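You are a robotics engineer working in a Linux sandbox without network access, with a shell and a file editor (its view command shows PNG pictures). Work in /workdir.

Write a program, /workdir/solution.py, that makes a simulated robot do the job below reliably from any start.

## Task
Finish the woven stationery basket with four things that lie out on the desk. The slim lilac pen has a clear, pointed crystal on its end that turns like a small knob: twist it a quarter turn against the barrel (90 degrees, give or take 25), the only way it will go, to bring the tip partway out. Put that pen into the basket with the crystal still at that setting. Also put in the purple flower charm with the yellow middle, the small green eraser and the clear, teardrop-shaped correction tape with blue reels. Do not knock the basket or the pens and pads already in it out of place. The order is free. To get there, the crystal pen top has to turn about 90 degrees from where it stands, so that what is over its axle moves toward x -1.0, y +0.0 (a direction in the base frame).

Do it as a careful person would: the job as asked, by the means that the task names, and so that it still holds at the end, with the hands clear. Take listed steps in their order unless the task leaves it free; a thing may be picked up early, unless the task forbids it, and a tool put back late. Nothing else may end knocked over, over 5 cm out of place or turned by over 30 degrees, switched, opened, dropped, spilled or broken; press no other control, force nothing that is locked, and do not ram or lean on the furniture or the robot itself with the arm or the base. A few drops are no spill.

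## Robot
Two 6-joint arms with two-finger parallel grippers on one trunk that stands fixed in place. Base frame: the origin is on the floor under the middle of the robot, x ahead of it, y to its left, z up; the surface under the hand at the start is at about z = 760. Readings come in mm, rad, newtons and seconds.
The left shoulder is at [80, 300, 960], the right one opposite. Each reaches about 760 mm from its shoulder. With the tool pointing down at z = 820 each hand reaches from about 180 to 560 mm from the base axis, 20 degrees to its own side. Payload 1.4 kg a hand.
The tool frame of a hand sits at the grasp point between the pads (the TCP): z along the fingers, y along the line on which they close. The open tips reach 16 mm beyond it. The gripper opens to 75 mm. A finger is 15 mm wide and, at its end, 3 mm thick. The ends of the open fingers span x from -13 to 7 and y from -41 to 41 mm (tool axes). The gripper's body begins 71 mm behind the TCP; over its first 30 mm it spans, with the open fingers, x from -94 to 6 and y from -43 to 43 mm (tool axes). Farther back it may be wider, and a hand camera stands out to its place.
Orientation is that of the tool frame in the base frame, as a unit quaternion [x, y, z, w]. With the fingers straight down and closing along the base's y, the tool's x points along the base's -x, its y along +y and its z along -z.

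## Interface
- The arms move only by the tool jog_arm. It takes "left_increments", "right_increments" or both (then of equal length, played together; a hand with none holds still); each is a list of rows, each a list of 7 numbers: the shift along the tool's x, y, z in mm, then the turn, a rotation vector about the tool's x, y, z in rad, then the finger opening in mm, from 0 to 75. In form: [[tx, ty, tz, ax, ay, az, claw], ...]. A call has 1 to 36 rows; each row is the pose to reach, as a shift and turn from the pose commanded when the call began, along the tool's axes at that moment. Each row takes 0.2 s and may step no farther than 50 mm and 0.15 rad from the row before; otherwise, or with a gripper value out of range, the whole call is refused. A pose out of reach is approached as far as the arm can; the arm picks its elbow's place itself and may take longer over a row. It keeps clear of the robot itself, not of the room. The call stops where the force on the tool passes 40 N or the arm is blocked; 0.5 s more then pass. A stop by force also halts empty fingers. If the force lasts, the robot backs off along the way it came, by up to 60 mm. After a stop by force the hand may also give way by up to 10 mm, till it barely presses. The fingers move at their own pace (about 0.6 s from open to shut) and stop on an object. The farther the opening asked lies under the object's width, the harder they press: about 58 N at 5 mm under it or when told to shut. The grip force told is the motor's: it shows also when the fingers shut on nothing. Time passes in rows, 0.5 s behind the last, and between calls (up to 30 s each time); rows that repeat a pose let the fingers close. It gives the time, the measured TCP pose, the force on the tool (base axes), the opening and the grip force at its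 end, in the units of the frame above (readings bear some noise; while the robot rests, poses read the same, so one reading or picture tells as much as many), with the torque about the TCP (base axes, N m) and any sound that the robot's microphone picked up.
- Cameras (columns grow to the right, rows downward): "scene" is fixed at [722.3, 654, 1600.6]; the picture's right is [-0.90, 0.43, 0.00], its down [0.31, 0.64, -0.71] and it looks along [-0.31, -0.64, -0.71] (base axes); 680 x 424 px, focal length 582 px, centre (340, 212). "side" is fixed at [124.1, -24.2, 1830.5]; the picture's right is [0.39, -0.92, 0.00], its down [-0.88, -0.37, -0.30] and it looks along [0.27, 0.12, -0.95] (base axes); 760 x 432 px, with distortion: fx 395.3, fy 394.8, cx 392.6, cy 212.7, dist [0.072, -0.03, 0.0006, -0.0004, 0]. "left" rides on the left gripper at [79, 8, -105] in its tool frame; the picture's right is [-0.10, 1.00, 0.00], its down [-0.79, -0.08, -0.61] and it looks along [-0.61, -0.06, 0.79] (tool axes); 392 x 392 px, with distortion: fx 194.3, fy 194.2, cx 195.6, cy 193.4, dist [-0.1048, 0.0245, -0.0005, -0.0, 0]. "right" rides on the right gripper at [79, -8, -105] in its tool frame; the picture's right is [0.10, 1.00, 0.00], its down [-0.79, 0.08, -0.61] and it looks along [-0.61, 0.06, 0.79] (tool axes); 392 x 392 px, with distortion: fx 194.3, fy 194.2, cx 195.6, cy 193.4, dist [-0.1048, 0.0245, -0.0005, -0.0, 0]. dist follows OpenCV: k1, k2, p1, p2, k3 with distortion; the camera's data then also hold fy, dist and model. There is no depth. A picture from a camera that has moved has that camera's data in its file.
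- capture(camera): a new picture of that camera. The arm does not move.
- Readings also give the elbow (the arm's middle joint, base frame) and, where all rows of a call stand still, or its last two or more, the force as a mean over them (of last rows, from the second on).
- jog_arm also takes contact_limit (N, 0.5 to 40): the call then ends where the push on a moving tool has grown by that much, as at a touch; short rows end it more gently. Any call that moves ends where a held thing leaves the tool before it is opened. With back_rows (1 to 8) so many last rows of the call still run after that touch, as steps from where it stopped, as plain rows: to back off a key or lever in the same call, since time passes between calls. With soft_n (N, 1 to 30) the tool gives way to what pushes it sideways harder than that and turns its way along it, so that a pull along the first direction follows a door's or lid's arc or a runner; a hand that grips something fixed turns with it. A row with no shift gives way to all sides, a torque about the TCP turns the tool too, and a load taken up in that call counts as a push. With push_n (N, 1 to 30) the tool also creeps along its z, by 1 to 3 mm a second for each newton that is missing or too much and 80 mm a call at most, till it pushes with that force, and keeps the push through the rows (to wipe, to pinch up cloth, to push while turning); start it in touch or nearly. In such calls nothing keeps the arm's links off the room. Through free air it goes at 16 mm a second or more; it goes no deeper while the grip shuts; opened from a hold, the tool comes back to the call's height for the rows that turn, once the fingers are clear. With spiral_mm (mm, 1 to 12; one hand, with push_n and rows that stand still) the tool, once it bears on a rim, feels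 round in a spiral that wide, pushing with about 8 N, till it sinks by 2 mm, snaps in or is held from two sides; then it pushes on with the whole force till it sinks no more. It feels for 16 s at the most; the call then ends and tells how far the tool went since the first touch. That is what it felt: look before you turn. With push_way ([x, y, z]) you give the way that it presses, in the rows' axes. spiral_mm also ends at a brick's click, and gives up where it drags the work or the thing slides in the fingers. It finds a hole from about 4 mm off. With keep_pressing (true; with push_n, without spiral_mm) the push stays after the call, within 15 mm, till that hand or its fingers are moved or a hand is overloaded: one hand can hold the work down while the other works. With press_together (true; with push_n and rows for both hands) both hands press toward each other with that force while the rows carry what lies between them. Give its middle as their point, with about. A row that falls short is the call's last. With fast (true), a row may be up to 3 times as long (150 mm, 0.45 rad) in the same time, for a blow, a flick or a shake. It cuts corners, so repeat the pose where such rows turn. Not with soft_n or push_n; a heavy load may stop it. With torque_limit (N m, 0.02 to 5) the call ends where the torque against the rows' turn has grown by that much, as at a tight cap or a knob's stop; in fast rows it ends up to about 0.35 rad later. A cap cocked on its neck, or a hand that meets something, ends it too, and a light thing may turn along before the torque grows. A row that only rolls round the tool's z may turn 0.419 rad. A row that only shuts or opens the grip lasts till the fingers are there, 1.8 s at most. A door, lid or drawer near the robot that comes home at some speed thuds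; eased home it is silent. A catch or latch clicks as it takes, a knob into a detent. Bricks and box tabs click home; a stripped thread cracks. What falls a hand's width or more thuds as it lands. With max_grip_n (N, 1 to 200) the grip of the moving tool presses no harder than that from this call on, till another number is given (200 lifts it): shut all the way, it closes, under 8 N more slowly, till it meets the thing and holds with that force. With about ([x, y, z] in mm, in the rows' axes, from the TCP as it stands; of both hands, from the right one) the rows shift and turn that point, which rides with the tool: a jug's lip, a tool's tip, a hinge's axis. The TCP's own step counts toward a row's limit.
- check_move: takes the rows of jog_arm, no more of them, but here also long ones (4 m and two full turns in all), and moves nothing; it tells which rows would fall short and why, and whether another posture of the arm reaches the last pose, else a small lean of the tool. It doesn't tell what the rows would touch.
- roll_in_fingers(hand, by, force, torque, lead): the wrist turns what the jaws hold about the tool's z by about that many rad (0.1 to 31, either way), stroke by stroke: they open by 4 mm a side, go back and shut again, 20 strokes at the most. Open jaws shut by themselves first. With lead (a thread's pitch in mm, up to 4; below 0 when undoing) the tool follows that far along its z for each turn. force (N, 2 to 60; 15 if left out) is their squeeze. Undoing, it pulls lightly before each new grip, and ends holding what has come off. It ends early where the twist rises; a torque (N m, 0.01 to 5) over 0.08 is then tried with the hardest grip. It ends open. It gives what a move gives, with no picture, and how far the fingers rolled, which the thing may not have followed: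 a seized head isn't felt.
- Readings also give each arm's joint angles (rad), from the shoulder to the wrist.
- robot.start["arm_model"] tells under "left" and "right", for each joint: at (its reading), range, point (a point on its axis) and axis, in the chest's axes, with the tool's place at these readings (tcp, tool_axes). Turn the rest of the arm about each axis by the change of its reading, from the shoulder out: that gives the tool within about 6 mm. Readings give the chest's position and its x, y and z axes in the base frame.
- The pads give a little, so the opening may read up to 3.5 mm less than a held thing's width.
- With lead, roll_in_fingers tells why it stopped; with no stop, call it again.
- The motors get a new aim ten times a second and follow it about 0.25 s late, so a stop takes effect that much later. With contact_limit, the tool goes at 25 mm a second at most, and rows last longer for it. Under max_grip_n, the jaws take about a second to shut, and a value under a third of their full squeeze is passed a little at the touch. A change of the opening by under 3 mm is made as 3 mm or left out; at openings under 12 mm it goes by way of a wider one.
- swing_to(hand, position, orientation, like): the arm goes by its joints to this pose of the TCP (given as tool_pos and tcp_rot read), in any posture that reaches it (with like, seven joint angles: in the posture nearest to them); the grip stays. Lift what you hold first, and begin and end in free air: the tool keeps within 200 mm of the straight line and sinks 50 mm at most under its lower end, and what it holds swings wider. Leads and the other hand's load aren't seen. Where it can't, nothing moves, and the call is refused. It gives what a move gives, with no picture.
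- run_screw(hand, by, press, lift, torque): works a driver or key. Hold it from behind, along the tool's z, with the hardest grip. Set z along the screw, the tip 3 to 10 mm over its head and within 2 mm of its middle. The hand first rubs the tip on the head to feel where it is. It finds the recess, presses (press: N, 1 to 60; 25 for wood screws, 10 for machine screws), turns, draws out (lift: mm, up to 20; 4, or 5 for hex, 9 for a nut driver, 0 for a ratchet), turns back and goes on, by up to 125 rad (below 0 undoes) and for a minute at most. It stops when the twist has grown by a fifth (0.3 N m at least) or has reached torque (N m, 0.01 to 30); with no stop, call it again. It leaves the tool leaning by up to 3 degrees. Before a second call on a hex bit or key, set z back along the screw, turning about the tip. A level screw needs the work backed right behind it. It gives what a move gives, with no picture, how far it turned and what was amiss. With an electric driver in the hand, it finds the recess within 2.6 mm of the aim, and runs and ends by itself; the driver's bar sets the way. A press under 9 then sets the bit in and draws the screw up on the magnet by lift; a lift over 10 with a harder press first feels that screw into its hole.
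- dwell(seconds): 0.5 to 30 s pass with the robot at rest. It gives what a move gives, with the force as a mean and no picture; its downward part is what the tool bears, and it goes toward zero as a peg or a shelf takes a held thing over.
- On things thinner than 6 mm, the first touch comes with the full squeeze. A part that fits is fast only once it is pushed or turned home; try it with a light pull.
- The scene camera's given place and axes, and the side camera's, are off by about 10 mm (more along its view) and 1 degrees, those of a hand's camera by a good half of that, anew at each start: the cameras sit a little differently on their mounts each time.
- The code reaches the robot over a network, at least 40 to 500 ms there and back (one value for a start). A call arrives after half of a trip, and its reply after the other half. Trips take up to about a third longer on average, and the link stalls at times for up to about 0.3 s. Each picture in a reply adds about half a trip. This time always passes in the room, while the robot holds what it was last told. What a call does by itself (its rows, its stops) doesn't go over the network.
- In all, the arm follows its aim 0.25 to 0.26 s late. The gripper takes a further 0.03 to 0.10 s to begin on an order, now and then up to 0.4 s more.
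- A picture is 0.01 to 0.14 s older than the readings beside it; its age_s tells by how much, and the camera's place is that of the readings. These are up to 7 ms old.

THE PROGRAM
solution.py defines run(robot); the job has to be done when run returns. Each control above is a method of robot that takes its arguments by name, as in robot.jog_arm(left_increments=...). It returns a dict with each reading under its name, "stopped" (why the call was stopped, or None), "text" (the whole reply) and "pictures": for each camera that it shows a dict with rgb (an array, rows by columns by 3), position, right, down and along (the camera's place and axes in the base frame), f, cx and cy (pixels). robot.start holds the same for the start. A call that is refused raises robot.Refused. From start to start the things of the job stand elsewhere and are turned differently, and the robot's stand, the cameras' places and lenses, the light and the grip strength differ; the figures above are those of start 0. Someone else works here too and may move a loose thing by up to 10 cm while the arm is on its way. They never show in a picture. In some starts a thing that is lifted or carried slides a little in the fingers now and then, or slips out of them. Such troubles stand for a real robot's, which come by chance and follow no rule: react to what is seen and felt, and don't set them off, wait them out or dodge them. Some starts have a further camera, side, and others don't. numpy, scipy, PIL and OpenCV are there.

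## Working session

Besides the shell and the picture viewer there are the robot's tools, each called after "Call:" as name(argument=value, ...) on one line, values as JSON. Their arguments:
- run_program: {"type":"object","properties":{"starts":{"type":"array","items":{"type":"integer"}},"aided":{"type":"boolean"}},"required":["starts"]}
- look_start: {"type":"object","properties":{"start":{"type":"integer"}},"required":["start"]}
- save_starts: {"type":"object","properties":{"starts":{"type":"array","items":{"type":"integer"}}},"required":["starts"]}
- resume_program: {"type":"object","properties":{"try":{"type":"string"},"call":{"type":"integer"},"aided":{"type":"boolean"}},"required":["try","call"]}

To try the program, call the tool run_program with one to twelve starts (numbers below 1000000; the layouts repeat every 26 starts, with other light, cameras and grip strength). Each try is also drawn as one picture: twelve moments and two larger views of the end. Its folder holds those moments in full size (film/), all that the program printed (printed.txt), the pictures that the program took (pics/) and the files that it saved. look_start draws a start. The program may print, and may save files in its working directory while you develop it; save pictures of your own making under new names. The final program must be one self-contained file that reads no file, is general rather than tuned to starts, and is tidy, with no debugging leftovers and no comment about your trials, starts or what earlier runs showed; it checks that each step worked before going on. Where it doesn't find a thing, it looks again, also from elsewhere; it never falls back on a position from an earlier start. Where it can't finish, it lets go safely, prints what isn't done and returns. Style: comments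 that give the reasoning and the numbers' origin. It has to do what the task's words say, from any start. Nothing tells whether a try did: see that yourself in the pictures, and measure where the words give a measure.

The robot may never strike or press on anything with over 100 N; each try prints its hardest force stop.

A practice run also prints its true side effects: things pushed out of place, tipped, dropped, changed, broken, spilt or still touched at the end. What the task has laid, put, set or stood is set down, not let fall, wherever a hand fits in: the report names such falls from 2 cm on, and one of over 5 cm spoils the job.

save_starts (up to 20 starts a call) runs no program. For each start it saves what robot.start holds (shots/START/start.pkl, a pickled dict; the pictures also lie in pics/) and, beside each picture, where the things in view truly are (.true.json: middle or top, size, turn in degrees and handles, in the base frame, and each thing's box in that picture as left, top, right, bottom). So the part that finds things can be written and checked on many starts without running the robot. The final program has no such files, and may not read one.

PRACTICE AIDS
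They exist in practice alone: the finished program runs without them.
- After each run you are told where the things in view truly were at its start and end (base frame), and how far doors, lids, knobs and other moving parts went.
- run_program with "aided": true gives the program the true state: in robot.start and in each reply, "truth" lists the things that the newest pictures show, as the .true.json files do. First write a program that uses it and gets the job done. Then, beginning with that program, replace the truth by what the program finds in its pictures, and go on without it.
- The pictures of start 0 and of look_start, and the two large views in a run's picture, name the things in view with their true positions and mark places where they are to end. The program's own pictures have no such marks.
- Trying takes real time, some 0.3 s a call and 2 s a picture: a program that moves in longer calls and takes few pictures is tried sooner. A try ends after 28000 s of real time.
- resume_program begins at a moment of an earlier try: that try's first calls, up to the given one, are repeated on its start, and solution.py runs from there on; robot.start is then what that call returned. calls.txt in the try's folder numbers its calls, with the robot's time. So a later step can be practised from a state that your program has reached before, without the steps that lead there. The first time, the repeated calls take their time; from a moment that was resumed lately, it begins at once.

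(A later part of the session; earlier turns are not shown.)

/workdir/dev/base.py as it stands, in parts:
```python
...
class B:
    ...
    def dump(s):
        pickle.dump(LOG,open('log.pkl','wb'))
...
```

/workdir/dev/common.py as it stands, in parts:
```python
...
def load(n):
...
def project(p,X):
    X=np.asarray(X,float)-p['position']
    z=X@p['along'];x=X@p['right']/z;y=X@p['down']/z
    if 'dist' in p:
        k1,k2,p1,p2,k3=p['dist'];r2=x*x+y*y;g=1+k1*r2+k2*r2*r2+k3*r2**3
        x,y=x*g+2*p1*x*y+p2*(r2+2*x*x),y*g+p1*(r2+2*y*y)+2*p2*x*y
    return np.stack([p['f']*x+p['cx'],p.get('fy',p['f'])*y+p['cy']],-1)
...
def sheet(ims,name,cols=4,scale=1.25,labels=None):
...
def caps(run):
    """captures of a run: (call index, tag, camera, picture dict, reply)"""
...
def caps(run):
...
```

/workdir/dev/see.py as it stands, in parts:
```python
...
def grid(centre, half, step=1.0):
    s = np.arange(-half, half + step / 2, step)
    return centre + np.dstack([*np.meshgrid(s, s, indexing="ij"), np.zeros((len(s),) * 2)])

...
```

```bash
cd /workdir; cat > dev/p1_base.py <<'E'
"""Put the pen, the charm, the eraser and the correction tape into the basket.

Each thing is found with a hand camera, picked from the desk and set down on
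the basket's contents. On the way one hand holds the pen by its barrel while
the other turns the crystal. Units are mm, rad and N, in the base frame.
"""
from collections import namedtuple
from itertools import product

import cv2
import numpy as np
from scipy import ndimage
from scipy.spatial.transform import Rotation

UP = np.array([0.0, 0.0, 1.0])
DESK = 760.0
TIPS = 16.0  # the fingertips reach this far beyond the TCP

# The basket as measured in pictures: a round wall, pens and pads lying in its
# front half, and tall pads standing at its back.
RIM_RADIUS, RIM_Z = 196.0, 828.0  # where the wall is widest
FOOT_RADIUS = 173.0
CONTENTS_Z = 778.0

# width: across the grip. opening: of the fingers around it. squeeze: N.
# ends: how far it reaches along its axis from the grip. ways: how many grips,
# evenly spaced round the vertical, are alike.
Thing = namedtuple("Thing", "width opening squeeze ends ways")
THINGS = {
    "pen": Thing(8.0, 34.0, 60.0, (-60.0, 102.0), 2),
    "tape": Thing(31.0, 60.0, 25.0, (-16.0, 52.0), 2),
    "eraser": Thing(27.0, 56.0, 20.0, (-20.0, 20.0), 2),
    "charm": Thing(45.0, 75.0, 25.0, (-24.0, 24.0), 10),
}

Sighting = namedtuple("Sighting", "misfit grip axis")


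class Trouble(Exception):
    """A step did not work; the hands have to be freed and the step redone."""


# ---------------------------------------------------------------- geometry

def unit(v):
    return v / np.linalg.norm(v, axis=-1, keepdims=True)


def turn(axis, angle):
    return Rotation.from_rotvec(np.multiply.outer(angle, unit(axis))).as_matrix()


def frame(z, x):
    """The tool orientation with its fingers along z and its x nearest to x."""
    x = unit(x - z * np.dot(x, z))
    return np.column_stack([x, np.cross(z, x), z])


def steps(half, step):
    return np.arange(-half, half + step / 2, step)


def hand_points(opening):
    """Points on the outside of a gripper, in its tool frame."""
    finger = [(2, 3, 16), (6, 7, -10), (-20, 7, -10), (6, 16, -31), (-35, 16, -31),
              *((x, 26, -55) for x in (4, -30, -65)), (-94, 24, -65)]
    fingers = [(x, side * (opening / 2 + y), z) for x, y, z in finger for side in (1, -1)]
    body = product((6, -27, -60, -94), (-43, 0, 43), (-71, -86, -101))
    motor = [(-44 + 31 * np.cos(a), 31 * np.sin(a), z)
             for a in np.radians(range(0, 360, 45)) for z in range(-115, -210, -18)]
    camera = product((30, 63, 95), (-24, 24), (-92, -121))
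    return np.array([*fingers, *body, *motor, *camera], float)


def ground(points, basket):
    """The height of the desk or the basket under each point.

    The rim, 840 high at radius 175, is taken 10 mm thicker all round for the
    errors of cameras and arms. The standing pads are a steep slope behind the
    basket's middle that begins earlier on the left.
    """
    dx, dy = points[..., 0] - basket[0], points[..., 1] - basket[1]
    radius = np.hypot(dx, dy)
    wall = np.interp(radius, [125, 138, 146, 158, 192, 204, 212, 225],
                     [CONTENTS_Z, 826, 842, 851, 851, 842, 826, DESK])
    pads = CONTENTS_Z + 3 * np.maximum(dx - 25, np.minimum(dx + 15, dy - 65))
    return np.where(radius < 260, np.maximum(wall, pads), wall) if False else np.maximum(wall, np.where((radius < 240) & (pads > CONTENTS_Z), pads, 0))


def clearance(p, R, hull, basket):
    """How far the hull could sink from each pose before it meets something."""
    points = p[..., None, :] + hull @ np.swapaxes(R, -1, -2)
    return (points[..., 2] - ground(points, basket)).min(-1)


E
cat > dev/p2_see.py <<'E'
# ------------------------------------------------------------------ seeing

class View:
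    """A picture with its camera's place, as three tints per pixel.

    The tints are logarithms: purple against green, blue against amber, and
    brightness. Exposure and colour cast then only add constants, which drop
    out when the desk's own tints are taken away.
    """

    def __init__(self, picture, shift=np.zeros(3)):
        self.axes = np.array([picture["right"], picture["down"], picture["along"]])
        self.position = np.array(picture["position"]) + shift @ self.axes
        self.focal = np.array([picture["f"], picture.get("fy", picture["f"])])
        self.centre = np.array([picture["cx"], picture["cy"]]) - 0.5
        self.k1, self.k2 = picture.get("dist", (0.0, 0.0))[:2]
        smooth = cv2.GaussianBlur(picture["rgb"].astype(np.float32), (0, 0), 0.9)
        r, g, b = cv2.split(np.log(smooth + 6))  # the 6 tames the grain in shadows
        self.tints = np.dstack([(r + b) / 2 - g, b - r, g])

    def sample(self, points):
        """The tints at a 2-D array of points in the room; NaN outside the picture."""
        c = (points - self.position) @ self.axes.T
        n = c[..., :2] / np.maximum(c[..., 2:], 1e-3)
        r2 = np.minimum((n * n).sum(-1, keepdims=True), 4)
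        pixels = self.centre + self.focal * n * (1 + self.k1 * r2 + self.k2 * r2 * r2)
        return cv2.remap(self.tints, np.clip(pixels, -9, 9999).astype(np.float32), None,
                         cv2.INTER_LINEAR, borderValue=(np.nan,) * 3)


def best_offset(score, rounds, dimensions):
    """Maximise score(offsets) over ever finer grids, given as (half width, step)."""
    best = np.zeros(3)
    for half, step in rounds:
        axes = [steps(half, step)] * dimensions + [[0.0]] * (3 - dimensions)
        offsets = best + np.array(list(product(*axes)))
        scores = score(offsets[:, None], step)
        best = offsets[scores.argmax()]
    return best, scores.max()


def fit_fingers(view, p, R):
    """How far the camera sits from its stated place, judged by the open fingers.

    The dark fingers' edges, traced from pictures, are moved until the picture
    is brighter just outside them than just inside. Returns the camera's shift
    in its own axes and the contrast found.
    """
    z, knots = np.linspace(-36, 12, 25), (-36, -20, 0, 12)
    inner = np.column_stack([np.interp(z, knots, (-37, -29, -16, -3.5)), np.full(25, 37.5), z])
    outer = np.column_stack([np.full(25, 5.5), np.interp(z, knots, (57, 49.7, 43.6, 42)), z])
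    edges = p + np.vstack([inner, outer, inner * (1, -1, 1), outer * (1, -1, 1)]) @ R.T
    outward = np.repeat((-1, 1, 1, -1), 25)[:, None] * R[:, 1]

    def contrast(shifts, step):
        gap = (0.7 + 0.7 * step) * outward
        rise = view.sample(edges - shifts + gap) - view.sample(edges - shifts - gap)
        return np.nan_to_num(rise[..., 2]).mean(1)

    shift, score = best_offset(contrast, ((21, 3), (4, 1), (1, 0.25)), 3)
    return view.axes @ shift, score


def fit_basket(view):
    """The basket's middle, from the front half of its outline, or None.

    The weave is more amber and brighter than the desk. Seen at a slant, the
    foot of the wall stands out beyond the rim on the near side.
    """
    ahead = np.array([680.0, 0.0, RIM_Z])
    angles = np.radians(np.arange(80, 281, 2))
    outward = np.column_stack([np.cos(angles), np.sin(angles), 0 * angles])
    scale = (view.position[2] - RIM_Z) / (view.position[2] - DESK - 5)

    def outline(offsets, step):
        middles = ahead + offsets
        foot = scale * FOOT_RADIUS + (1 - scale) * ((view.position - middles) * outward).sum(-1)
        radius = np.maximum(RIM_RADIUS, foot)[..., None]
        inside, outside = (view.sample(middles + (radius + gap) * outward)
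                           for gap in (-3 - step, 3 + step))
        return np.clip(np.nan_to_num((inside - outside) @ (0, -2.5, 1)), -1, 1).mean(1)

    offset, score = best_offset(outline, ((270, 6), (9, 1.5)), 2)
    return ahead + offset if score > 0.35 else None


def disc(radius):
    return cv2.getStructuringElement(cv2.MORPH_ELLIPSE, (2 * radius + 1,) * 2)


def blobs(mask):
    """Each patch of a 1 mm grid: cells about its middle, middle, axis, length, width."""
    closed = cv2.morphologyEx(mask.astype(np.uint8), cv2.MORPH_CLOSE, disc(3))
    labels, _ = ndimage.label(ndimage.binary_fill_holes(closed))
    for label, box in enumerate(ndimage.find_objects(labels), 1):
        cells = np.argwhere(labels[box] == label) + (box[0].start, box[1].start)
        if len(cells) > 120:
            middle = cells.mean(0)
            spread, axes = np.linalg.eigh(np.cov(cells.T))
            width, length = np.sqrt(12 * spread + 1)  # of a rectangle with this spread
            yield cells - middle, middle, axes[:, 1], length, width


def misfit(*ratios):
    return np.abs(np.log(ratios)).max()


# The finders take the desk's tints on a 1 mm grid. Their thresholds are half
# of each thing's tint; their sizes are those of its patch in a clear view.

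def find_eraser(purple, blue, bright):
    for _, middle, axis, length, width in blobs(purple < -0.3):
        yield Sighting(misfit(length / 36, width / 27), middle, axis)


def find_charm(purple, blue, bright):
    for cells, middle, _, length, width in blobs(purple > 0.06):
        # With five petals the fifth moment points along one. A grip across
        # that line has a petal's side under each pad.
        petal = np.angle(((cells @ (1, 1j)) ** 5).sum()) / 5
        yield Sighting(misfit(length / 44, width / 42), middle, np.array([np.cos(petal), np.sin(petal)]))


def find_pen(purple, blue, bright):
    spots = cv2.blur(bright, (7, 7)) - cv2.blur(bright, (29, 29))
    for _, middle, axis, length, width in blobs(purple > 0.11):
        # The axis is to point at the crystal, a bright spot 17 mm beyond one end.
        ends = middle + np.outer((1, -1), (length / 2 + 17) * axis)
        ahead, behind = ndimage.map_coordinates(spots, ends.T, order=1)
        axis = axis * np.sign(ahead - behind)
        # Only the first 81 mm from the tip stay still when the crystal turns,
        # so the grip is 60 mm from the tip: 6 mm short of the lilac's middle.
        if abs(ahead - behind) > 0.15:
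            yield Sighting(misfit(length / 133, (width / 11) ** 0.4), middle - 6 * axis, axis)


def find_tape(purple, blue, bright):
    blue = np.minimum(blue, cv2.morphologyEx(blue, cv2.MORPH_TOPHAT, disc(16)) + 0.05)
    hub, ring = np.pad(disc(4), 6), disc(10) - np.pad(disc(6), 4)
    reels = cv2.filter2D(0.6 * blue - bright, -1, hub / hub.sum() - ring / ring.sum())
    for _, middle, axis, length, width in blobs((blue > 0.3) & (np.abs(purple) < 0.1)):
        # The case is widest, and is gripped, at the cream reel with the blue hub.
        near = np.linalg.norm(np.indices(reels.shape).T - middle, axis=-1).T < 33
        reel = np.unravel_index((reels * near).argmax(), reels.shape)
        if reels[reel] > 0.22:
            yield Sighting(misfit(length / 48, width / 15) / 2.5, reel, axis * np.sign(axis @ (middle - reel)))


FINDERS = {"pen": find_pen, "tape": find_tape, "eraser": find_eraser, "charm": find_charm}


def find(view, name, basket, around, half):
    """The best sighting of a thing on the desk within `half` of a place, or None."""
    x, y = np.meshgrid(around[0] + steps(half, 1), around[1] + steps(half, 1), indexing="ij")
    points = np.dstack([x, y, np.full_like(x, DESK + (4 if name == "pen" else 8))])
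    tints = view.sample(points)
    # Leave out what is not desk: the robot, the far side, and all that is seen
    # through the basket, whose contents come in the same colours.
    desk = np.isfinite(tints[..., 0]) & (x > 140) & (x < basket[0] - 30)
    for z in (770, 840, 920):
        share = min((z - DESK) / (view.position[2] - DESK), 1)
        desk &= np.hypot(*(points + share * (view.position - points) - basket).T[:2]).T > 170
    if not desk.any():
        return None
    dark = desk & (tints[..., 2] <= np.median(tints[desk, 2]))
    tints = np.where(desk[..., None], tints - np.median(tints[dark], 0), 0)
    best = min(FINDERS[name](*cv2.split(tints.astype(np.float32))), key=lambda s: s.misfit, default=None)
    if best is None:
        return None
    return Sighting(best.misfit, np.array([*(points[0, 0, :2] + best.grip), DESK]), np.array([*best.axis, 0.0]))


E
cat > dev/p3_arm.py <<'E'
# ------------------------------------------------------------------ moving

class Arm:
    """One arm with its gripper and camera.

    Moves are planned in joint angles: azimuth, lift, elbow bend, and the
    wrist's pitch, yaw and roll. jog_arm takes steps from the last command, so
    the command is tracked here as `aim` (where the arm should be) plus `trim`
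    (what is added to make up for friction and sag).
    """

    # The ranges of arm_model in these angles; the elbow is kept a little bent.
    LOW = np.array([-2.0, -1.5, 0.12, -1.296, -1.536, -2.059])
    HIGH = np.array([2.0, 2.0, 2.80, 1.776, 1.536, 2.059])

    def __init__(self, robot, side):
        self.robot, self.side = robot, side
        self.sign = 1 if side == "left" else -1
        model = robot.start["arm_model"][side]
        point, tool = np.array(model["point"]), np.array(model["tool_axes"])
        wrist = point[6] + tool[2] * np.dot(point[5] - point[6], tool[2])
        self.shoulder = np.array([*point[0, :2], point[1, 2]]) + robot.start["chest position"]
        self.offset = np.linalg.norm((point[1] - point[0])[:2])
        self.links = np.linalg.norm([point[3] - point[1], point[4] - point[3], wrist - point[4]], axis=1)
        self.tcp = tool @ (model["tcp"] - wrist)
        self.opening = 75.0
        self.held = None  # the name of what it holds
        self.load = np.zeros((0, 3))  # that thing's tail and head, in the tool frame
        self.camera_shift = np.zeros(3)
        self.read(robot.start)
        self.sync()

    def joints(self, p, R):
        x, z = R[..., 0], R[..., 2]
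        wrist = p - R @ self.tcp - self.shoulder
        azimuth = np.arctan2(wrist[..., 1], wrist[..., 0])
        out = np.stack([np.cos(azimuth), np.sin(azimuth), 0 * azimuth], -1)
        yaw = np.arcsin(np.clip(np.sum(z * np.cross(UP, out), -1), -1, 1))
        pitch = np.arctan2(np.sum(z * out, -1), z[..., 2] + 0 * azimuth) % (2 * np.pi)
        x0 = np.cos(pitch)[..., None] * out - np.sin(pitch)[..., None] * UP
        roll = np.arctan2(np.sum(np.cross(x0, x) * z, -1), np.sum(x0 * x, -1))
        a, b, c = self.links
        r = np.hypot(wrist[..., 0], wrist[..., 1]) - self.offset - c * np.sin(pitch)
        h = wrist[..., 2] - c * np.cos(pitch)
        # Out of reach, the bend comes out as 0, which is outside its range.
        bend = np.arccos(np.clip((r * r + h * h - a * a - b * b) / (2 * a * b), -1, 1))
        lift = np.arctan2(r, h) - np.arctan2(b * np.sin(bend), a + b * np.cos(bend))
        return np.stack([azimuth, lift, bend, pitch - lift - bend, yaw, roll], -1)

    def pose(self, q):
        out = np.stack([np.cos(q[..., 0]), np.sin(q[..., 0]), 0 * q[..., 0]], -1)
        angles = np.cumsum(q[..., 1:4], -1)[..., None]
        along = np.sin(angles) * out[..., None, :] + np.cos(angles) * UP
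        wrist = self.shoulder + self.offset * out + self.links @ along
        yaw, roll, side = q[..., 4:5], q[..., 5:6], np.cross(UP, out)
        z = np.cos(yaw) * along[..., 2, :] + np.sin(yaw) * side
        x0 = np.cross(side, along[..., 2, :])
        x = np.cos(roll) * x0 + np.sin(roll) * np.cross(z, x0)
        R = np.stack([x, np.cross(z, x), z], -1)
        return wrist + R @ self.tcp, R

    def slack(self, q):
        """The least angle between a joint and the end of its range."""
        return np.minimum(q - self.LOW, self.HIGH - q).min(-1)

    def bearing(self, p):
        return np.arctan2(p[1] - self.shoulder[1], p[0] - self.shoulder[0])

    def stance(self, azimuth, radius, z, tilt):
        """Joints for a TCP so placed about the shoulder, the fingers leaning outward."""
        p = np.array([*(self.shoulder[:2] + radius * np.array([np.cos(azimuth), np.sin(azimuth)])), z])
        return self.joints(p, Rotation.from_euler("ZY", [azimuth, np.pi - tilt]).as_matrix())

    def read(self, reply):
        self.p = np.array(reply[self.side + "_tool_pos"])
        self.R = Rotation.from_quat(reply[self.side + "_tcp_rot"]).as_matrix()
        self.q = self.joints(self.p, self.R)
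        self.width = reply[self.side + "_grip_width"]

    def sync(self):
        """Make the command known again, by commanding the pose that is read."""
        self.aim, self.trim = self.q, np.zeros(6)
        self.read(self.robot.swing_to(hand=self.side, position=self.p.tolist(),
                                      orientation=Rotation.from_matrix(self.R).as_quat().tolist()))

    def send(self, commands, **options):
        last = self.aim + self.trim
        for rows in np.array_split(commands, -(-len(commands) // 30)):
            (p0, R0), (p, R) = self.pose(last), self.pose(rows)
            increments = np.column_stack([(p - p0) @ R0, Rotation.from_matrix(R0.T @ R).as_rotvec(),
                                          np.full(len(rows), self.opening)])
            reply = self.robot.jog_arm(**{self.side + "_increments": increments.tolist()}, **options)
            self.read(reply)
            if reply["stopped"]:
                self.sync()
                raise Trouble(f"the {self.side} arm stopped: {reply['stopped']}")
            last = rows[-1]

    def follow(self, path, trim=None, step=25.0):
        """Go through joint angles, `step` mm or a like turn to the row, and come to rest."""
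        if self.slack(path[-1]) < 0:
            raise Trouble(f"a pose is out of the {self.side} arm's reach")
        trim = self.trim if trim is None else trim
        path = np.vstack([self.aim, path])
        path = np.clip(path + np.linspace(self.trim, trim, len(path)), self.LOW, self.HIGH)
        p, R = self.pose(path)
        turns = Rotation.from_matrix(R[:-1].transpose(0, 2, 1) @ R[1:]).magnitude()
        way = np.maximum(np.linalg.norm(np.diff(p, axis=0), axis=1), 250 * turns)
        rows = np.r_[0, np.cumsum(way / step + 1e-9)]
        at = np.r_[np.linspace(0, rows[-1], int(rows[-1]) + 2)[1:], rows[-1]]
        commands = np.column_stack([np.interp(at, rows, angles) for angles in path.T])
        self.send(commands)
        self.aim, self.trim = commands[-1] - trim, trim

    def slide(self, p, R=None, step=15.0):
        """Move the TCP along a straight line."""
        p0, R0 = self.pose(self.aim)
        share = np.linspace(0, 1, 21)[1:, None]
        spin = Rotation.from_matrix(R0.T @ (R0 if R is None else R)).as_rotvec()
        self.follow(self.joints(p0 + share * (p - p0), R0 @ Rotation.from_rotvec(share * spin).as_matrix()), step=step)

    def shift(self, by, step=15.0):
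        self.slide(self.pose(self.aim)[0] + by, step=step)

    def settle(self):
        """Add to the command what friction and sag keep the joints short of the aim."""
        for _ in range(3):
            if np.linalg.norm(self.p - self.pose(self.aim)[0]) < 1.5:
                break
            self.follow(self.aim[None], np.clip(self.trim + 0.8 * (self.aim - self.q), -0.05, 0.05))

    def stay(self, rows, **options):
        self.send(np.array([self.aim + self.trim] * rows), **options)

    def grip(self, opening, squeeze=200.0):
        self.opening = float(np.clip(opening, 0, 75))
        self.stay(6, max_grip_n=squeeze)

    def touch_down(self, rows):
        """Creep straight down until the tool bears lightly on what is under it."""
        self.stay(rows, push_n=2.0, push_way=(-UP @ self.R).tolist())

    def hull(self):
        return np.vstack([hand_points(self.width), self.load])

    def look(self):
        return View(self.robot.capture(camera=self.side)["pictures"][self.side], self.camera_shift)


E
cat > dev/p4_job.py <<'E'
# ----------------------------------------------------------------- the job

class Job:
    def __init__(self, robot):
        self.robot = robot
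        self.arms = [Arm(robot, "left"), Arm(robot, "right")]
        self.basket = None
        self.seen = {}  # the latest sighting of each thing
        self.spots = []  # where things have been set down in the basket

    def other(self, arm):
        return self.arms[arm is self.arms[0]]

    def travel(self, arm, goal, gap=25.0):
        """Go to these joint angles, arching over the basket as far as needed."""
        share = np.linspace(0, 1, 41)[1:, None]
        hull = arm.hull()
        for arch in np.arange(0, 0.8, 0.05):
            path = arm.aim + share * (goal - arm.aim)
            path[:, 1] -= arch * np.sin(np.pi * share[:, 0]) ** 0.7 * (share[:, 0] < 1)
            if self.basket is None:
                break
            room = clearance(*arm.pose(path), hull, self.basket)
            if room.min() >= min(gap, room[0], room[-1]) - 2:
                break
        else:
            raise Trouble("there is no clear way past the basket")
        arm.follow(path, np.zeros(6))

    def park(self, arm):
        self.travel(arm, arm.stance(0.35 * arm.sign, 290, 940, 0))

    def prepare(self):
        """Find the basket, and each hand camera's true place on its gripper."""
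        scene = fit_basket(View(self.robot.start["pictures"]["scene"]))
        places = [] if scene is None else [scene]
        for arm in self.arms:
            self.park(arm)
        for arm in self.arms:
            pictures = [self.robot.start["pictures"][arm.side]]
            for azimuth in (-0.1, -0.45, -0.7):
                self.travel(arm, arm.stance(azimuth * arm.sign, 430, 1000, 0.45))
                pictures.append(self.robot.capture(camera=arm.side)["pictures"][arm.side])
            # In the mean of several pictures the background blurs and the fingers stay sharp.
            mean = View(pictures[-1])
            mean.tints = np.mean([View(picture).tints for picture in pictures], 0)
            arm.camera_shift, contrast = fit_fingers(mean, arm.p, arm.R)
            fits = [fit_basket(View(picture, arm.camera_shift)) for picture in pictures[1:]]
            print(arm.side, 'shift', arm.camera_shift, contrast, fits)  #DEV
            fits = [fit for fit in fits if fit is not None]
            if fits:
                places.append(np.median(fits, 0))
            self.park(arm)
        self.basket = np.mean(places, 0)
        print('basket', self.basket, places, 'true', DEV.true('woven basket'))  #DEV

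    def search(self, name):
        """Sweep the desk with the hand cameras until the thing is seen."""
        arms = self.arms if name in ("charm", "eraser") else self.arms[::-1]
        for (radius, tilt), arm in product(((330, 0.1), (220, 0.0), (430, 0.3)), arms):
            best = None
            for azimuth in (0.45, 0.0, -0.45, -0.85):
                self.travel(arm, arm.stance(azimuth * arm.sign, radius, 940, tilt))
                found = find(arm.look(), name, self.basket, arm.p, 330)
                print('search', name, arm.side, azimuth, found)  #DEV
                if found and found.misfit < (best.misfit if best else 0.45):
                    best = found
                if best and best.misfit < 0.2:
                    break
            self.park(arm)
            if best:
                return best
        raise Trouble(f"the {name} is not to be seen on the desk")

    def plan_grasp(self, arm, name, seen):
        """The cost and the tool pose of the best grasp with this arm, or None."""
        thing, best = THINGS[name], None
        hull = hand_points(thing.opening)
        p = seen.grip + TIPS * UP
        for way, lean in product(range(thing.ways), np.radians((0, 10, -10, 20, -20, 30, -30, 40, -40))):
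            x = turn(UP, 2 * np.pi * way / thing.ways) @ seen.axis
            # Leaning about the closing line keeps both tips on the desk.
            R = frame(-UP, x) @ turn(np.array([0.0, 1.0, 0.0]), lean)
            at = seen.grip + 2 * UP - R @ (0, 0, TIPS - 2)
            slack = arm.slack(arm.joints(at + np.outer((-10, 25), UP), R)).min()
            if slack < 0.04 or clearance(at, R, hull, self.basket) < -3:
                continue
            cost = 3 * abs(lean) + max(0.5 - slack, 0)
            if best is None or cost < best[0]:
                best = cost, at, R
        return best

    def above(self, arm, p, R, height):
        """Joints for hovering over a grasp, leaning outward where reach demands it."""
        across = turn(UP, arm.bearing(p)) @ (0, -1, 0)
        q = arm.joints(p + height * UP, turn(across, np.radians(range(0, 50, 3))) @ R)
        fits = np.flatnonzero(arm.slack(q) > 0.03)
        if not len(fits):
            raise Trouble("there is no room above the grasp")
        return q[fits[0]]

    def pick(self, arm, name, seen):
        thing = THINGS[name]
        arm.grip(75)
        for height in (85, 85, 85, 22, 22, 22):
            plan = self.plan_grasp(arm, name, seen)
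            if plan is None:
                raise Trouble(f"the {name} is out of the {arm.side} arm's reach")
            _, p, R = plan
            if height == 85 and np.linalg.norm(arm.p - p - 85 * UP) < 25:
                continue
            if height == 22 and np.linalg.norm(arm.p - p - 22 * UP) < 3:
                break
            self.travel(arm, self.above(arm, p, R, height)) if height == 85 else arm.slide(p + 22 * UP, R)
            if height == 22: arm.settle()
            seen = find(arm.look(), name, self.basket, seen.grip, 200)
            print('look', name, height, seen, 'off', None if seen is None else (seen.grip - arm.p) @ arm.R)  #DEV
            if seen is None or seen.misfit > 0.3:
                raise Trouble(f"the {name} is not where it was seen")
        arm.grip(thing.opening)
        arm.touch_down(14)
        print('touched', arm.p, (seen.grip - arm.p) @ arm.R)  #DEV
        arm.grip(0, thing.squeeze)
        print('gripped', arm.width, arm.p)  #DEV
        arm.held = name
        arm.load = np.outer(thing.ends, seen.axis @ R) + (0, 0, 10)
        arm.shift(45 * UP)
        arm.sync()
        print('lifted', arm.width, arm.p, DEV.held(arm))  #DEV
        if abs(arm.width - thing.width) > 6:
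            raise Trouble(f"the {name} is not properly in the hand")

    def plan_drop(self, arm, name, load):
        """The cost and the joints of the lowest release over the basket's contents."""
        hull = np.vstack([hand_points(THINGS[name].width + 12), load])
        rolls = [side * roll for side in (1, -1) for roll in (60, 70, 80, 90, 100, 110)]
        angles = np.radians(list(product((-25, -12, 0, 12, 25), range(115, 161, 4), rolls)))
        R = Rotation.from_euler("ZYZ", angles + (arm.bearing(self.basket), 0, 0)).as_matrix()
        best = None
        for dx, dy in product(range(-70, 11, 10), range(-60, 61, 15)):
            spot = self.basket + (dx, dy, 0)
            p = spot - R @ (0, 0, 10)
            p[:, 2] -= clearance(p, R, hull, self.basket)
            q = arm.joints(p, R)
            height = (p + R @ (0, 0, 10))[:, 2] - CONTENTS_Z
            crowd = sum(max(50 - np.linalg.norm((spot - other)[:2]), 0) for other in self.spots)
            cost = np.where(arm.slack(q) > 0.08, height, np.inf) + 0.15 * crowd + 0.04 * np.hypot(dx + 25, dy - 20)
            i = cost.argmin()
            if best is None or cost[i] < best[0]:
                best = cost[i], q[i], spot, height[i], np.degrees(angles[i])
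        return best

    def place(self, arm):
        name = arm.held
        cost, q, spot, height, angles = self.plan_drop(arm, name, arm.load)
        print('drop', name, arm.side, cost, spot - self.basket, height, angles, q)  #DEV
        gate = q - (0, 0.15, 0, 0, 0, 0)
        self.travel(arm, gate)
        arm.settle()
        print('gate', arm.p, DEV.held(arm))  #DEV
        arm.follow(np.linspace(gate, q - (0, 0.02, 0, 0, 0, 0), 10), step=12)
        print('low', arm.p, arm.p - arm.pose(arm.aim)[0], DEV.held(arm))  #DEV
        arm.touch_down(14)
        print('touched', arm.p, arm.p - arm.pose(q)[0], DEV.held(arm))  #DEV
        arm.grip(arm.width + 12)
        print('open', arm.p, DEV.held(arm))  #DEV
        arm.held, arm.load = None, np.zeros((0, 3))
        self.spots.append(spot)
        arm.shift(-35 * arm.R[:, 2] + 15 * UP, step=8)
        print('back', arm.p, DEV.thing(name), 'rel', DEV.thing(name) - DEV.true('woven basket'))  #DEV
        arm.follow(np.linspace(arm.aim, arm.aim - (0, 0.13, 0, 0, 0, 0), 10))
        arm.sync()
        self.park(arm)

    def twist(self, holder):
        twister = self.other(holder)
        azimuth, rise = np.radians(105) * -holder.sign, np.radians(40)
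        axis = np.array([np.cos(azimuth) * np.cos(rise), np.sin(azimuth) * np.cos(rise), np.sin(rise)])
        crystal = np.array([300.0, 45.0 * holder.sign, 905.0])
        down = unit(axis * axis[2] - UP)
        R = frame(down, axis * np.sign(holder.load[1, 0]))
        self.travel(holder, holder.joints(crystal - 87 * axis - 12 * down, R))
        holder.settle()
        holder.look()
        print('presented', DEV.held(holder), DEV.true('crystal pen top') - crystal)  #DEV
        sweeps = [np.array([frame(-axis, turn(axis, a) @ R[:, 1]) for a in start + np.radians((0, 45, 90))])
                  for start in np.radians(range(0, 360, 60))]
        sweep = max(sweeps, key=lambda s: twister.slack(twister.joints(crystal, s)).min())
        print([np.degrees(twister.joints(crystal, s)[:, 5]) for s in sweeps])  #DEV
        self.travel(twister, twister.joints(crystal + 110 * axis, sweep[2]))
        for R in sweep[::-1]:
            twister.slide(crystal + 45 * axis, R)
            twister.settle()
            twister.look()
        twister.slide(crystal + 110 * axis)
        self.park(twister)

    def stow(self, name):
        seen = self.search(name)
        plans = [(self.plan_grasp(arm, name, seen), arm) for arm in self.arms]
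        arm = min((plan[0] + np.linalg.norm(arm.shoulder - self.basket) / 100, i) for i, (plan, arm) in enumerate(plans) if plan)[1]
        arm = self.arms[arm]
        self.pick(arm, name, seen)
        if name == "pen":
            self.twist(arm)
        self.place(arm)


def run(robot):
    job = Job(robot)
    job.prepare()
    for name in THINGS:
        job.stow(name)
E
cat > dev/shim.py <<'E'


# ---- development logging ----
import pickle as _pickle, traceback as _tb
np.set_printoptions(precision=1, suppress=True, linewidth=200, legacy='1.25')
class _Proxy:
    def __init__(s, robot):
        s._r = robot; s.start = robot.start; s.Refused = robot.Refused
        s.log = [('start', {}, robot.start, '')]; s.last = dict(robot.start); s.tag = ''
        s.T = {t['name']: t for t in robot.start.get('truth', [])}
    def __getattr__(s, name):
        f = getattr(s._r, name)
        def call(**kw):
            r = f(**kw)
            s.last.update({k: v for k, v in r.items() if k not in ('pictures',)})
            s.T.update({t['name']: t for t in r.get('truth', [])})
            stack = [fr.name for fr in _tb.extract_stack()[:-1] if fr.filename.endswith('solution.py')]
            s.log.append((name, kw, dict(s.last, pictures={c: {k: v for k, v in p.items() if k != 'rgb'} for c, p in r.get('pictures', {}).items()}), s.tag + ' ' + '>'.join(stack[2:])))
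            if r.get('stopped'): print('   [stopped]', len(s.log) - 1, r['stopped'])
            return r
        return call
    def true(s, name):
        return np.array(s.T[name]['centre']) if name in s.T else np.full(3, np.nan)
    def thing(s, name):
        return s.true({'pen': 'lilac crystal pen', 'tape': 'correction tape supply reel', 'eraser': 'marbled eraser', 'charm': 'flower charm'}[name])
    def held(s, arm, name=None):
        name = name or arm.held
        if not s.T: return '#%d' % (len(s.log) - 1)
        fresh = [t['name'] for t in s.last.get('truth', [])]
        return '#%d true %s in tool %s %s' % (len(s.log) - 1, s.thing(name), (s.thing(name) - arm.p) @ arm.R, '' if any(name in f for f in fresh) else 'STALE')
_run = run
def run(robot):
    global DEV
    p = DEV = _Proxy(robot)
    try: _run(p)
    finally:
        p.log[0] = ('start', {}, dict(robot.start, pictures={c: {k: v for k, v in q.items() if k != 'rgb'} for c, q in robot.start['pictures'].items()}), '')
        _pickle.dump(p.log, open('log.pkl', 'wb'))
E
cat > dev/build.sh <<'E'
#!/bin/bash
cd /workdir
if [ "$1" = final ]; then cat dev/p[1-4]_*.py | grep -v '#DEV' > solution.py; else cat dev/p[1-4]_*.py dev/shim.py > solution.py; fi
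python -m py_compile solution.py
E
chmod +x dev/build.sh; dev/build.sh; python - <<'E'
import sys; sys.path.insert(0,'/workdir/dev'); sys.path.insert(0,'/workdir')
from common import load
import solution as S, numpy as np, time
s,T=load(1)
class Fake:
    start=s
    def swing_to(self,**k): return s
j=S.Job(Fake())
a=j.arms[0];print(a.pose(a.q)[0],a.p, a.pose(np.array([a.q,a.q]))[1][0]-a.R)
for r,z,t in ((330,940,.1),(220,940,0),(430,940,.3),(430,1000,.45),(290,940,0)): print(a.slack(a.stance(0,r,z,t)))
print(S.fit_basket(S.View(s['pictures']['scene'])),T['woven basket']['centre'])
for b in ((633,-55),(683,-5),(683,-55),(733,45),(733,-5),(733,-55)):
  j.basket=np.array([*b,828.])
  for n in S.THINGS:
    t0=time.time();r=j.plan_drop(a,n,np.outer(S.THINGS[n].ends,[1,0,0])+[0,0,10]);print(b,n,round(r[0]),r[2]-j.basket,round(r[3]),r[4],round(time.time()-t0,1))
E
```

```text
[396.3 301.5 885. ] [396.3 301.5 885. ] [[ 0.  0. -0.]
 [ 0. -0. -0.]
 [ 0. -0.  0.]]
0.41803519455126015
0.37928907516356314
0.5363936421412117
0.5401008683020396
0.34754389018982446
[747.5 -67.5 828. ] [733.0, -55.0, 809.0]
(633, -55) pen 11 [-30.   0.   0.] 10 [   0.  155. -110.] 0.4
(633, -55) tape 15 [-60.  30.   0.] 14 [ 25. 159. -60.] 0.4
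(633, -55) eraser 14 [-60.  30.   0.] 13 [-25. 159.  60.] 0.3
(633, -55) charm 18 [-50.  45.   0.] 16 [-12. 159.  70.] 0.4
(683, -5) pen 12 [-40.  15.   0.] 12 [ 12. 151. -80.] 0.4
(683, -5) tape 17 [-50.  45.   0.] 15 [-25. 155.  70.] 0.3
(683, -5) eraser 16 [-60.  45.   0.] 14 [-12. 155.  60.] 0.3
(683, -5) charm 20 [-50.  30.   0.] 19 [-25. 151.  60.] 0.3
(683, -55) pen 14 [-30. -15.   0.] 13 [ 12. 139. -90.] 0.3
(683, -55) tape 19 [-50.  30.   0.] 18 [-12. 147.  70.] 0.3
(683, -55) eraser 18 [-40.  45.   0.] 17 [  0. 147.  80.] 0.3
(683, -55) charm 24 [-40.  15.   0.] 23 [-25. 143.  70.] 0.3
(733, 45) pen 15 [-10. -15.   0.] 13 [ 12. 135. -90.] 0.3
(733, 45) tape 19 [-60.  15.   0.] 18 [ 12. 147. -70.] 0.4
(733, 45) eraser 18 [-40.  45.   0.] 17 [-12. 147.  80.] 0.4
(733, 45) charm 25 [-30.  45.   0.] 24 [  0. 143.  80.] 0.3
(733, -5) pen 21 [  0. -30.   0.] 19 [  12.  123. -100.] 0.3
(733, -5) tape 23 [-40. -15.   0.] 22 [  0. 135. -90.] 0.3
(733, -5) eraser 23 [-50. -30.   0.] 20 [  0. 135. -90.] 0.3
(733, -5) charm 28 [-40. -15.   0.] 27 [  0. 135. -90.] 0.3
(733, -55) pen 35 [-50.  15.   0.] 34 [ 12. 135. -80.] 0.3
(733, -55) tape 38 [-30.  45.   0.] 37 [  0. 131.  80.] 0.3
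(733, -55) eraser 38 [-30.  45.   0.] 37 [  0. 131.  80.] 0.3
(733, -55) charm 40 [-10.  45.   0.] 39 [  0. 127.  90.] 0.3
```

Call:
run_program(starts=[2], aided=true)

```text
start 2: the program ran to its end; ended at 303 s after 155 calls; force stops 0; side effects: none; picture: runs/010_start2/film.png
truly, at the start (base frame, mm): lilac crystal pen middle [330.0, -73.0, 764.0], turned 0.0 degrees; crystal pen top middle [331.0, -161.0, 766.0], turned to 0.0 degrees (shut 0.0, open 180.0); woven basket middle [683.0, -5.0, 809.0], turned -90.0 degrees; flower charm middle [413.0, 100.0, 766.0], turned -6.0 degrees; marbled eraser middle [363.0, 289.0, 765.0], turned 91.0 degrees; correction tape middle [298.0, -381.0, 766.0], turned 145.0 degrees; correction tape supply reel middle [307.0, -367.0, 765.0], turned to -0.0 degrees (shut 0.0, open 360.0); correction tape takeup reel middle [297.0, -382.0, 765.0], turned to -0.0 degrees (shut 0.0, open 360.0); order pad middle [585.0, 340.0, 764.0], turned -86.0 degrees; floral pocket mirror middle [541.0, 155.0, 765.0], turned -130.0 degrees; cream note card middle [540.0, 490.0, 761.0], turned -90.0 degrees; grey floral bag clip lever middle [570.0, 68.0, 781.0], turned to -0.0 degrees (shut 0.0, open 20.0); long marker cap middle [571.0, -68.0, 775.0], turned 83.0 degrees; grey floral bag clip middle [572.0, 70.0, 775.0], turned -55.0 degrees; empty tape core middle [700.0, -300.0, 767.0], turned -90.0 degrees; pink flower magnet middle [638.0, 98.0, 783.0], turned -90.0 degrees
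truly, at the end (base frame, mm): lilac crystal pen middle [618.0, 5.0, 786.0], turned -16.0 degrees; crystal pen top middle [643.0, 90.0, 785.0], turned to 0.0 degrees (shut 0.0, open 180.0); woven basket middle [683.0, -5.0, 809.0], turned -90.0 degrees; flower charm middle [707.0, 39.0, 785.0], turned -20.0 degrees; marbled eraser middle [633.0, -31.0, 777.0], turned 161.0 degrees; correction tape middle [605.0, 48.0, 775.0], turned 7.0 degrees; cream note card middle [540.0, 490.0, 761.0], turned -90.0 degrees; order pad middle [585.0, 340.0, 764.0], turned -86.0 degrees; floral pocket mirror middle [541.0, 155.0, 765.0], turned -130.0 degrees; paper flower middle [590.0, 585.0, 760.0], turned -80.0 degrees; green note card middle [640.0, 490.0, 761.0], turned -90.0 degrees; ink pad lid middle [534.0, 680.0, 775.0], turned to -0.0 degrees (shut 0.0, open 178.0); ink pad middle [534.0, 680.0, 767.0], turned -90.0 degrees; blue card offcut middle [610.0, -620.0, 760.0], turned -28.0 degrees; empty tape core middle [700.0, -300.0, 767.0], turned -90.0 degrees; label maker power key middle [737.0, -442.0, 801.0], slid to -0.0 (shut 0.0, open 2.0)
truly, parts that move: crystal pen top turns from 0 (shut) to 180 (open) degrees: 0 at the start, 0 to 0 on the way, 0 at the end; correction tape supply reel turns from 0 (shut) to 360 (open) degrees: -0 at the start, -0 to -0 on the way, 0 at the end; correction tape takeup reel turns from 0 (shut) to 360 (open) degrees: -0 at the start, -0 to -0 on the way, 0 at the end; grey floral bag clip lever turns from 0 (shut) to 20 (open) degrees: -0 at the start, -0 to -0 on the way, -0 at the end; ink pad lid turns from 0 (shut) to 178 (open) degrees: -0 at the start, -0 to -0 on the way, -0 at the end; lemon print bag clip lever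 turns from 0 (shut) to 20 (open) degrees: -0 at the start, -0 to -0 on the way, -0 at the end; biscuit clip lever turns from 0 (shut) to 16 (open) degrees: -0 at the start, -0 to -0 on the way, -0 at the end; tie-dye memo pad cover turns from 0 (shut) to 190 (open) degrees: -0 at the start, -0 to -0 on the way, -0 at the end
s=array([-1., -0.,  0.]))
look eraser 85 Sighting(misfit=0.02710848236995357, grip=array([360. , 280.6, 760. ]), axis=array([-1. , -0.2,  0. ])) off [ 20.8  -0.4 104.6]
look eraser 22 Sighting(misfit=0.04730876770229135, grip=array([358.7, 286.8, 760. ]), axis=array([-1. , -0.2,  0. ])) off [-0.3  6.9 37.3]
look eraser 22 Sighting(misfit=0.04675146364483482, grip=array([359.4, 287.6, 760. ]), axis=array([-1. , -0.2,  0. ])) off [-0.9  1.5 37.1]
touched [359.  286.8 776.2] [-0.7  0.7 16.2]
gripped 25.1 [359.  286.8 775.3]
lifted 25.1 [352.4 286.5 811.6] #114 true [357. 288. 801.] in tool [-5.2  0.7 10.4] 
drop eraser left 18.436285548577317 [-70. -15.   0.] 16.155934698379042 [  0. 151. -90.] [-0.5  1.3  0.3  1.   0.  -1.6]
gate [636.1 -27.7 899.6] #118 true [643. -27. 882.] in tool [-3.6  6.1 17.5] 
low [621.2 -22.1 815.1] [-2.2 -0.4 -0.3] #119 true [627. -20. 798.] in tool [-4.4  4.8 17. ] 
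touched [626.6 -28.  810. ] [ 6.  -7.6  7.1] #120 true [633. -27. 794.] in tool [-3.9  4.  16.3] 
open [631.6 -30.8 813.4] #121 true [638. -32. 783.] in tool [-2.1 11.6 28.7] 
back [600.5 -16.7 820.9] [634. -31. 779.] rel [-49. -26. -30.]
search charm left 0.45 Sighting(misfit=1.12876278351769, grip=array([511.4, 693. , 760. ]), axis=array([ 0.9, -0.5,  0. ]))
search charm left 0.0 Sighting(misfit=0.18111871392328385, grip=array([429. ,  78.6, 760. ]), axis=array([0.8, 0.6, 0. ]))
look charm 85 Sighting(misfit=0.05291099022543168, grip=array([407.9,  95.4, 760. ]), axis=array([ 0.8, -0.6,  0. ])) off [  6.9 -21.9 104.1]
look charm 22 Sighting(misfit=0.0487580357651314, grip=array([410. , 100.9, 760. ]), axis=array([ 0.9, -0.5,  0. ])) off [ 6.2  0.4 39.3]
look charm 22 Sighting(misfit=0.04724340477104815, grip=array([410.4, 102.4, 760. ]), axis=array([ 0.8, -0.6,  0. ])) off [ 2.2 -0.6 38.2]
touched [412.7  98.7 773. ] [ 3.1 -3.1 13. ]
gripped 46.9 [409.9 100.1 772.4]
lifted 46.8 [406.8 101.4 799.3] #144 true [410. 102. 792.] in tool [1.2 3.1 7.3] 
drop charm left 23.560519098246136 [-10.  60.   0.] 21.73836170052971 [  0. 147. 100.] [-0.4  1.3  0.3  0.9 -0.   1.8]
gate [694.8  48.6 902.3] #148 true [697.  40. 890.] in tool [-7.4 -2.6 13. ] 
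low [685.1  53.5 831.6] [ 2.4 -0.1 10.5] #149 true [687.  45. 821.] in tool [-7.  -0.4 11.8] 
touched [695.3  49.6 811.3] [15.2 -5.3  3.2] #150 true [697.  41. 801.] in tool [-7.4 -0.9 11.3] 
open [698.7  48.1 815. ] #151 true [707.  39. 785.] in tool [-6.5 -9.2 30.4] 
back [664.6  64.1 817.8] [707.  39. 785.] rel [ 24.  44. -24.]
```

```bash
cd /workdir; head -42 runs/010_start2/printed.txt | cut -c1-230; python -c "
import sys; sys.path.insert(0,'dev')
from common import *
C=[c for c in caps('010_start2') if 'twist' in c[1]]
sheet([c[3]['rgb'] for c in C],'a.png',2,2)
"
```

```text
left shift [ 1.5 -2.4 -2.5] 0.71267325 [array([701. , -25.5, 828. ]), array([681.5, -16.5, 828. ]), array([681.5, -15. , 828. ])]
right shift [-1.2 -0.3 -0.4] 0.6864256 [array([710., -12., 828.]), array([704. ,  -4.5, 828. ]), array([701. ,  -1.5, 828. ])]
basket [695.   -7.5 828. ] [array([699.5,  -1.5, 828. ]), array([681.5, -16.5, 828. ]), array([704. ,  -4.5, 828. ])] true [683.  -5. 809.]
search pen right 0.45 None
search pen right 0.0 Sighting(misfit=0.05718155806317931, grip=array([ 343.2, -102.1,  760. ]), axis=array([-0., -1.,  0.]))
look pen 85 Sighting(misfit=0.023911353341133017, grip=array([330.9, -81.2, 760. ]), axis=array([-0., -1.,  0.])) off [-19.6  12.9 103. ]
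look pen 22 Sighting(misfit=0.011417120498199318, grip=array([326.5, -81.8, 760. ]), axis=array([-0., -1.,  0.])) off [ 1.3  4.1 38.5]
look pen 22 Sighting(misfit=0.014933232165053913, grip=array([326.8, -81.9, 760. ]), axis=array([-0., -1.,  0.])) off [-0.3 -0.9 37.7]
touched [329.6 -78.6 777.4] [ 3.6  3.1 17.3]
gripped 6.2 [329.9 -78.1 777.5]
lifted 6.2 [326.1 -82.8 811.5] #39 true [330. -77. 798.] in tool [-5.9 -3.7 13.5] 
presented #45 true [ 322. -123.  840.] in tool [-17.7   1.7  10. ]  [  4. -14.  -8.]
[array([103.3,  59. ,  17.2]), array([ 44.8,   3.5, -37.6]), array([-10.1, -51.6, -95.4]), array([ -65.9, -110.8, -159.1]), array([-126.5, -175.7,  134.8]), array([167.6, 118.8,  73.4])]
drop pen right 12.098456643900406 [-30.  15.   0.] 11.815613931425787 [-12. 147. 100.] [ 0.4  1.4  0.3  0.9 -0.1  1.9]
gate [677.   14.6 907.3] #63 true [684.  -7. 881.] in tool [-25.9 -11.3  20.2] 
low [665.7   9.9 822.6] [ 3.2  2.3 11.3] #64 true [670. -13. 799.] in tool [-25.5  -9.9  18.7] 
touched [673.9  13.2 810.3] [14.2  6.9 12.1] #65 true [679.  -9. 787.] in tool [-25.2  -9.7  18.2] 
open [673.8  13.6 808.9] #66 true [679.  -9. 786.] in tool [-25.6  -9.3  17.9] 
back [639.7   2.7 814.2] [672. -10. 786.] rel [-11.  -5. -23.]
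search tape right 0.45 Sighting(misfit=0.06838934433995876, grip=array([ 313.8, -380.2,  760. ]), axis=array([-0.7, -0.7,  0. ]))
look tape 85 Sighting(misfit=0.013213246012500252, grip=array([ 309.8, -372.2,  760. ]), axis=array([-0.7, -0.7,  0. ])) off [-3.5  8.2 99.4]
look tape 22 Sighting(misfit=0.0497440793689496, grip=array([ 307.8, -370.2,  760. ]), axis=array([-0.7, -0.7,  0. ])) off [-0.2  3.7 38.7]
look tape 22 Sighting(misfit=0.01955708927227772, grip=array([ 306.8, -370.2,  760. ]), axis=array([-0.7, -0.7,  0. ])) off [ 1.2  2.  37.9]
touched [ 308.5 -369.6  779. ] [ 1.6  0.9 19. ]
gripped 29.9 [ 307.5 -370.3  778.3]
lifted 29.9 [ 303.8 -369.5  817.2] #86 true [ 304. -367.  804.] in tool [-2.1  1.4 13.2] 
drop tape right 18.13672951390095 [-70.  45.   0.] 16.07760348570355 [ 12. 151. 110.] [0.4 1.4 0.2 1.  0.1 1.8]
gate [631.9  40.2 879.8] #90 true [632.  35. 855.] in tool [ -9.3 -14.5  18.6] 
low [625.9  38.6 824.8] [2.1 2.7 9.3] #91 true [625.  32. 801.] in tool [-10.1 -13.8  17.9] 
touched [628.7  38.4 804. ] [7.6 3.8 1.2] #92 true [631.  32. 784.] in tool [-10.5  -9.3  15.8] 
open [631.2  38.1 810.4] #93 true [632.  32. 782.] in tool [-11.3 -14.9  22.2] 
back [605.1  25.6 817.4] [632.  32. 780.] rel [-51.  37. -29.]
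search eraser left 0.45 Sighting(misfit=0.1106394604906961, grip=array([378.8, 281.6, 760. ]), axis=array([-1., -0.,  0.]))
look eraser 85 Sighting(misfit=0.02710848236995357, grip=array([360. , 280.6, 760. ]), axis=array([-1. , -0.2,  0. ])) off [ 20.8  -0.4 104.6]
look eraser 22 Sighting(misfit=0.04730876770229135, grip=array([358.7, 286.8, 760. ]), axis=array([-1. , -0.2,  0. ])) off [-0.3  6.9 37.3]
look eraser 22 Sighting(misfit=0.04675146364483482, grip=array([359.4, 287.6, 760. ]), axis=array([-1. , -0.2,  0. ])) off [-0.9  1.5 37.1]
touched [359.  286.8 776.2] [-0.7  0.7 16.2]
gripped 25.1 [359.  286.8 775.3]
lifted 25.1 [352.4 286.5 811.6] #114 true [357. 288. 801.] in tool [-5.2  0.7 10.4] 
drop eraser left 18.436285548577317 [-70. -15.   0.] 16.155934698379042 [  0. 151. -90.] [-0.5  1.3  0.3  1.   0.  -1.6]
gate [636.1 -27.7 899.6] #118 true [643. -27. 882.] in tool [-3.6  6.1 17.5] 
low [621.2 -22.1 815.1] [-2.2 -0.4 -0.3] #119 true [627. -20. 798.] in tool [-4.4  4.8 17. ] 
```

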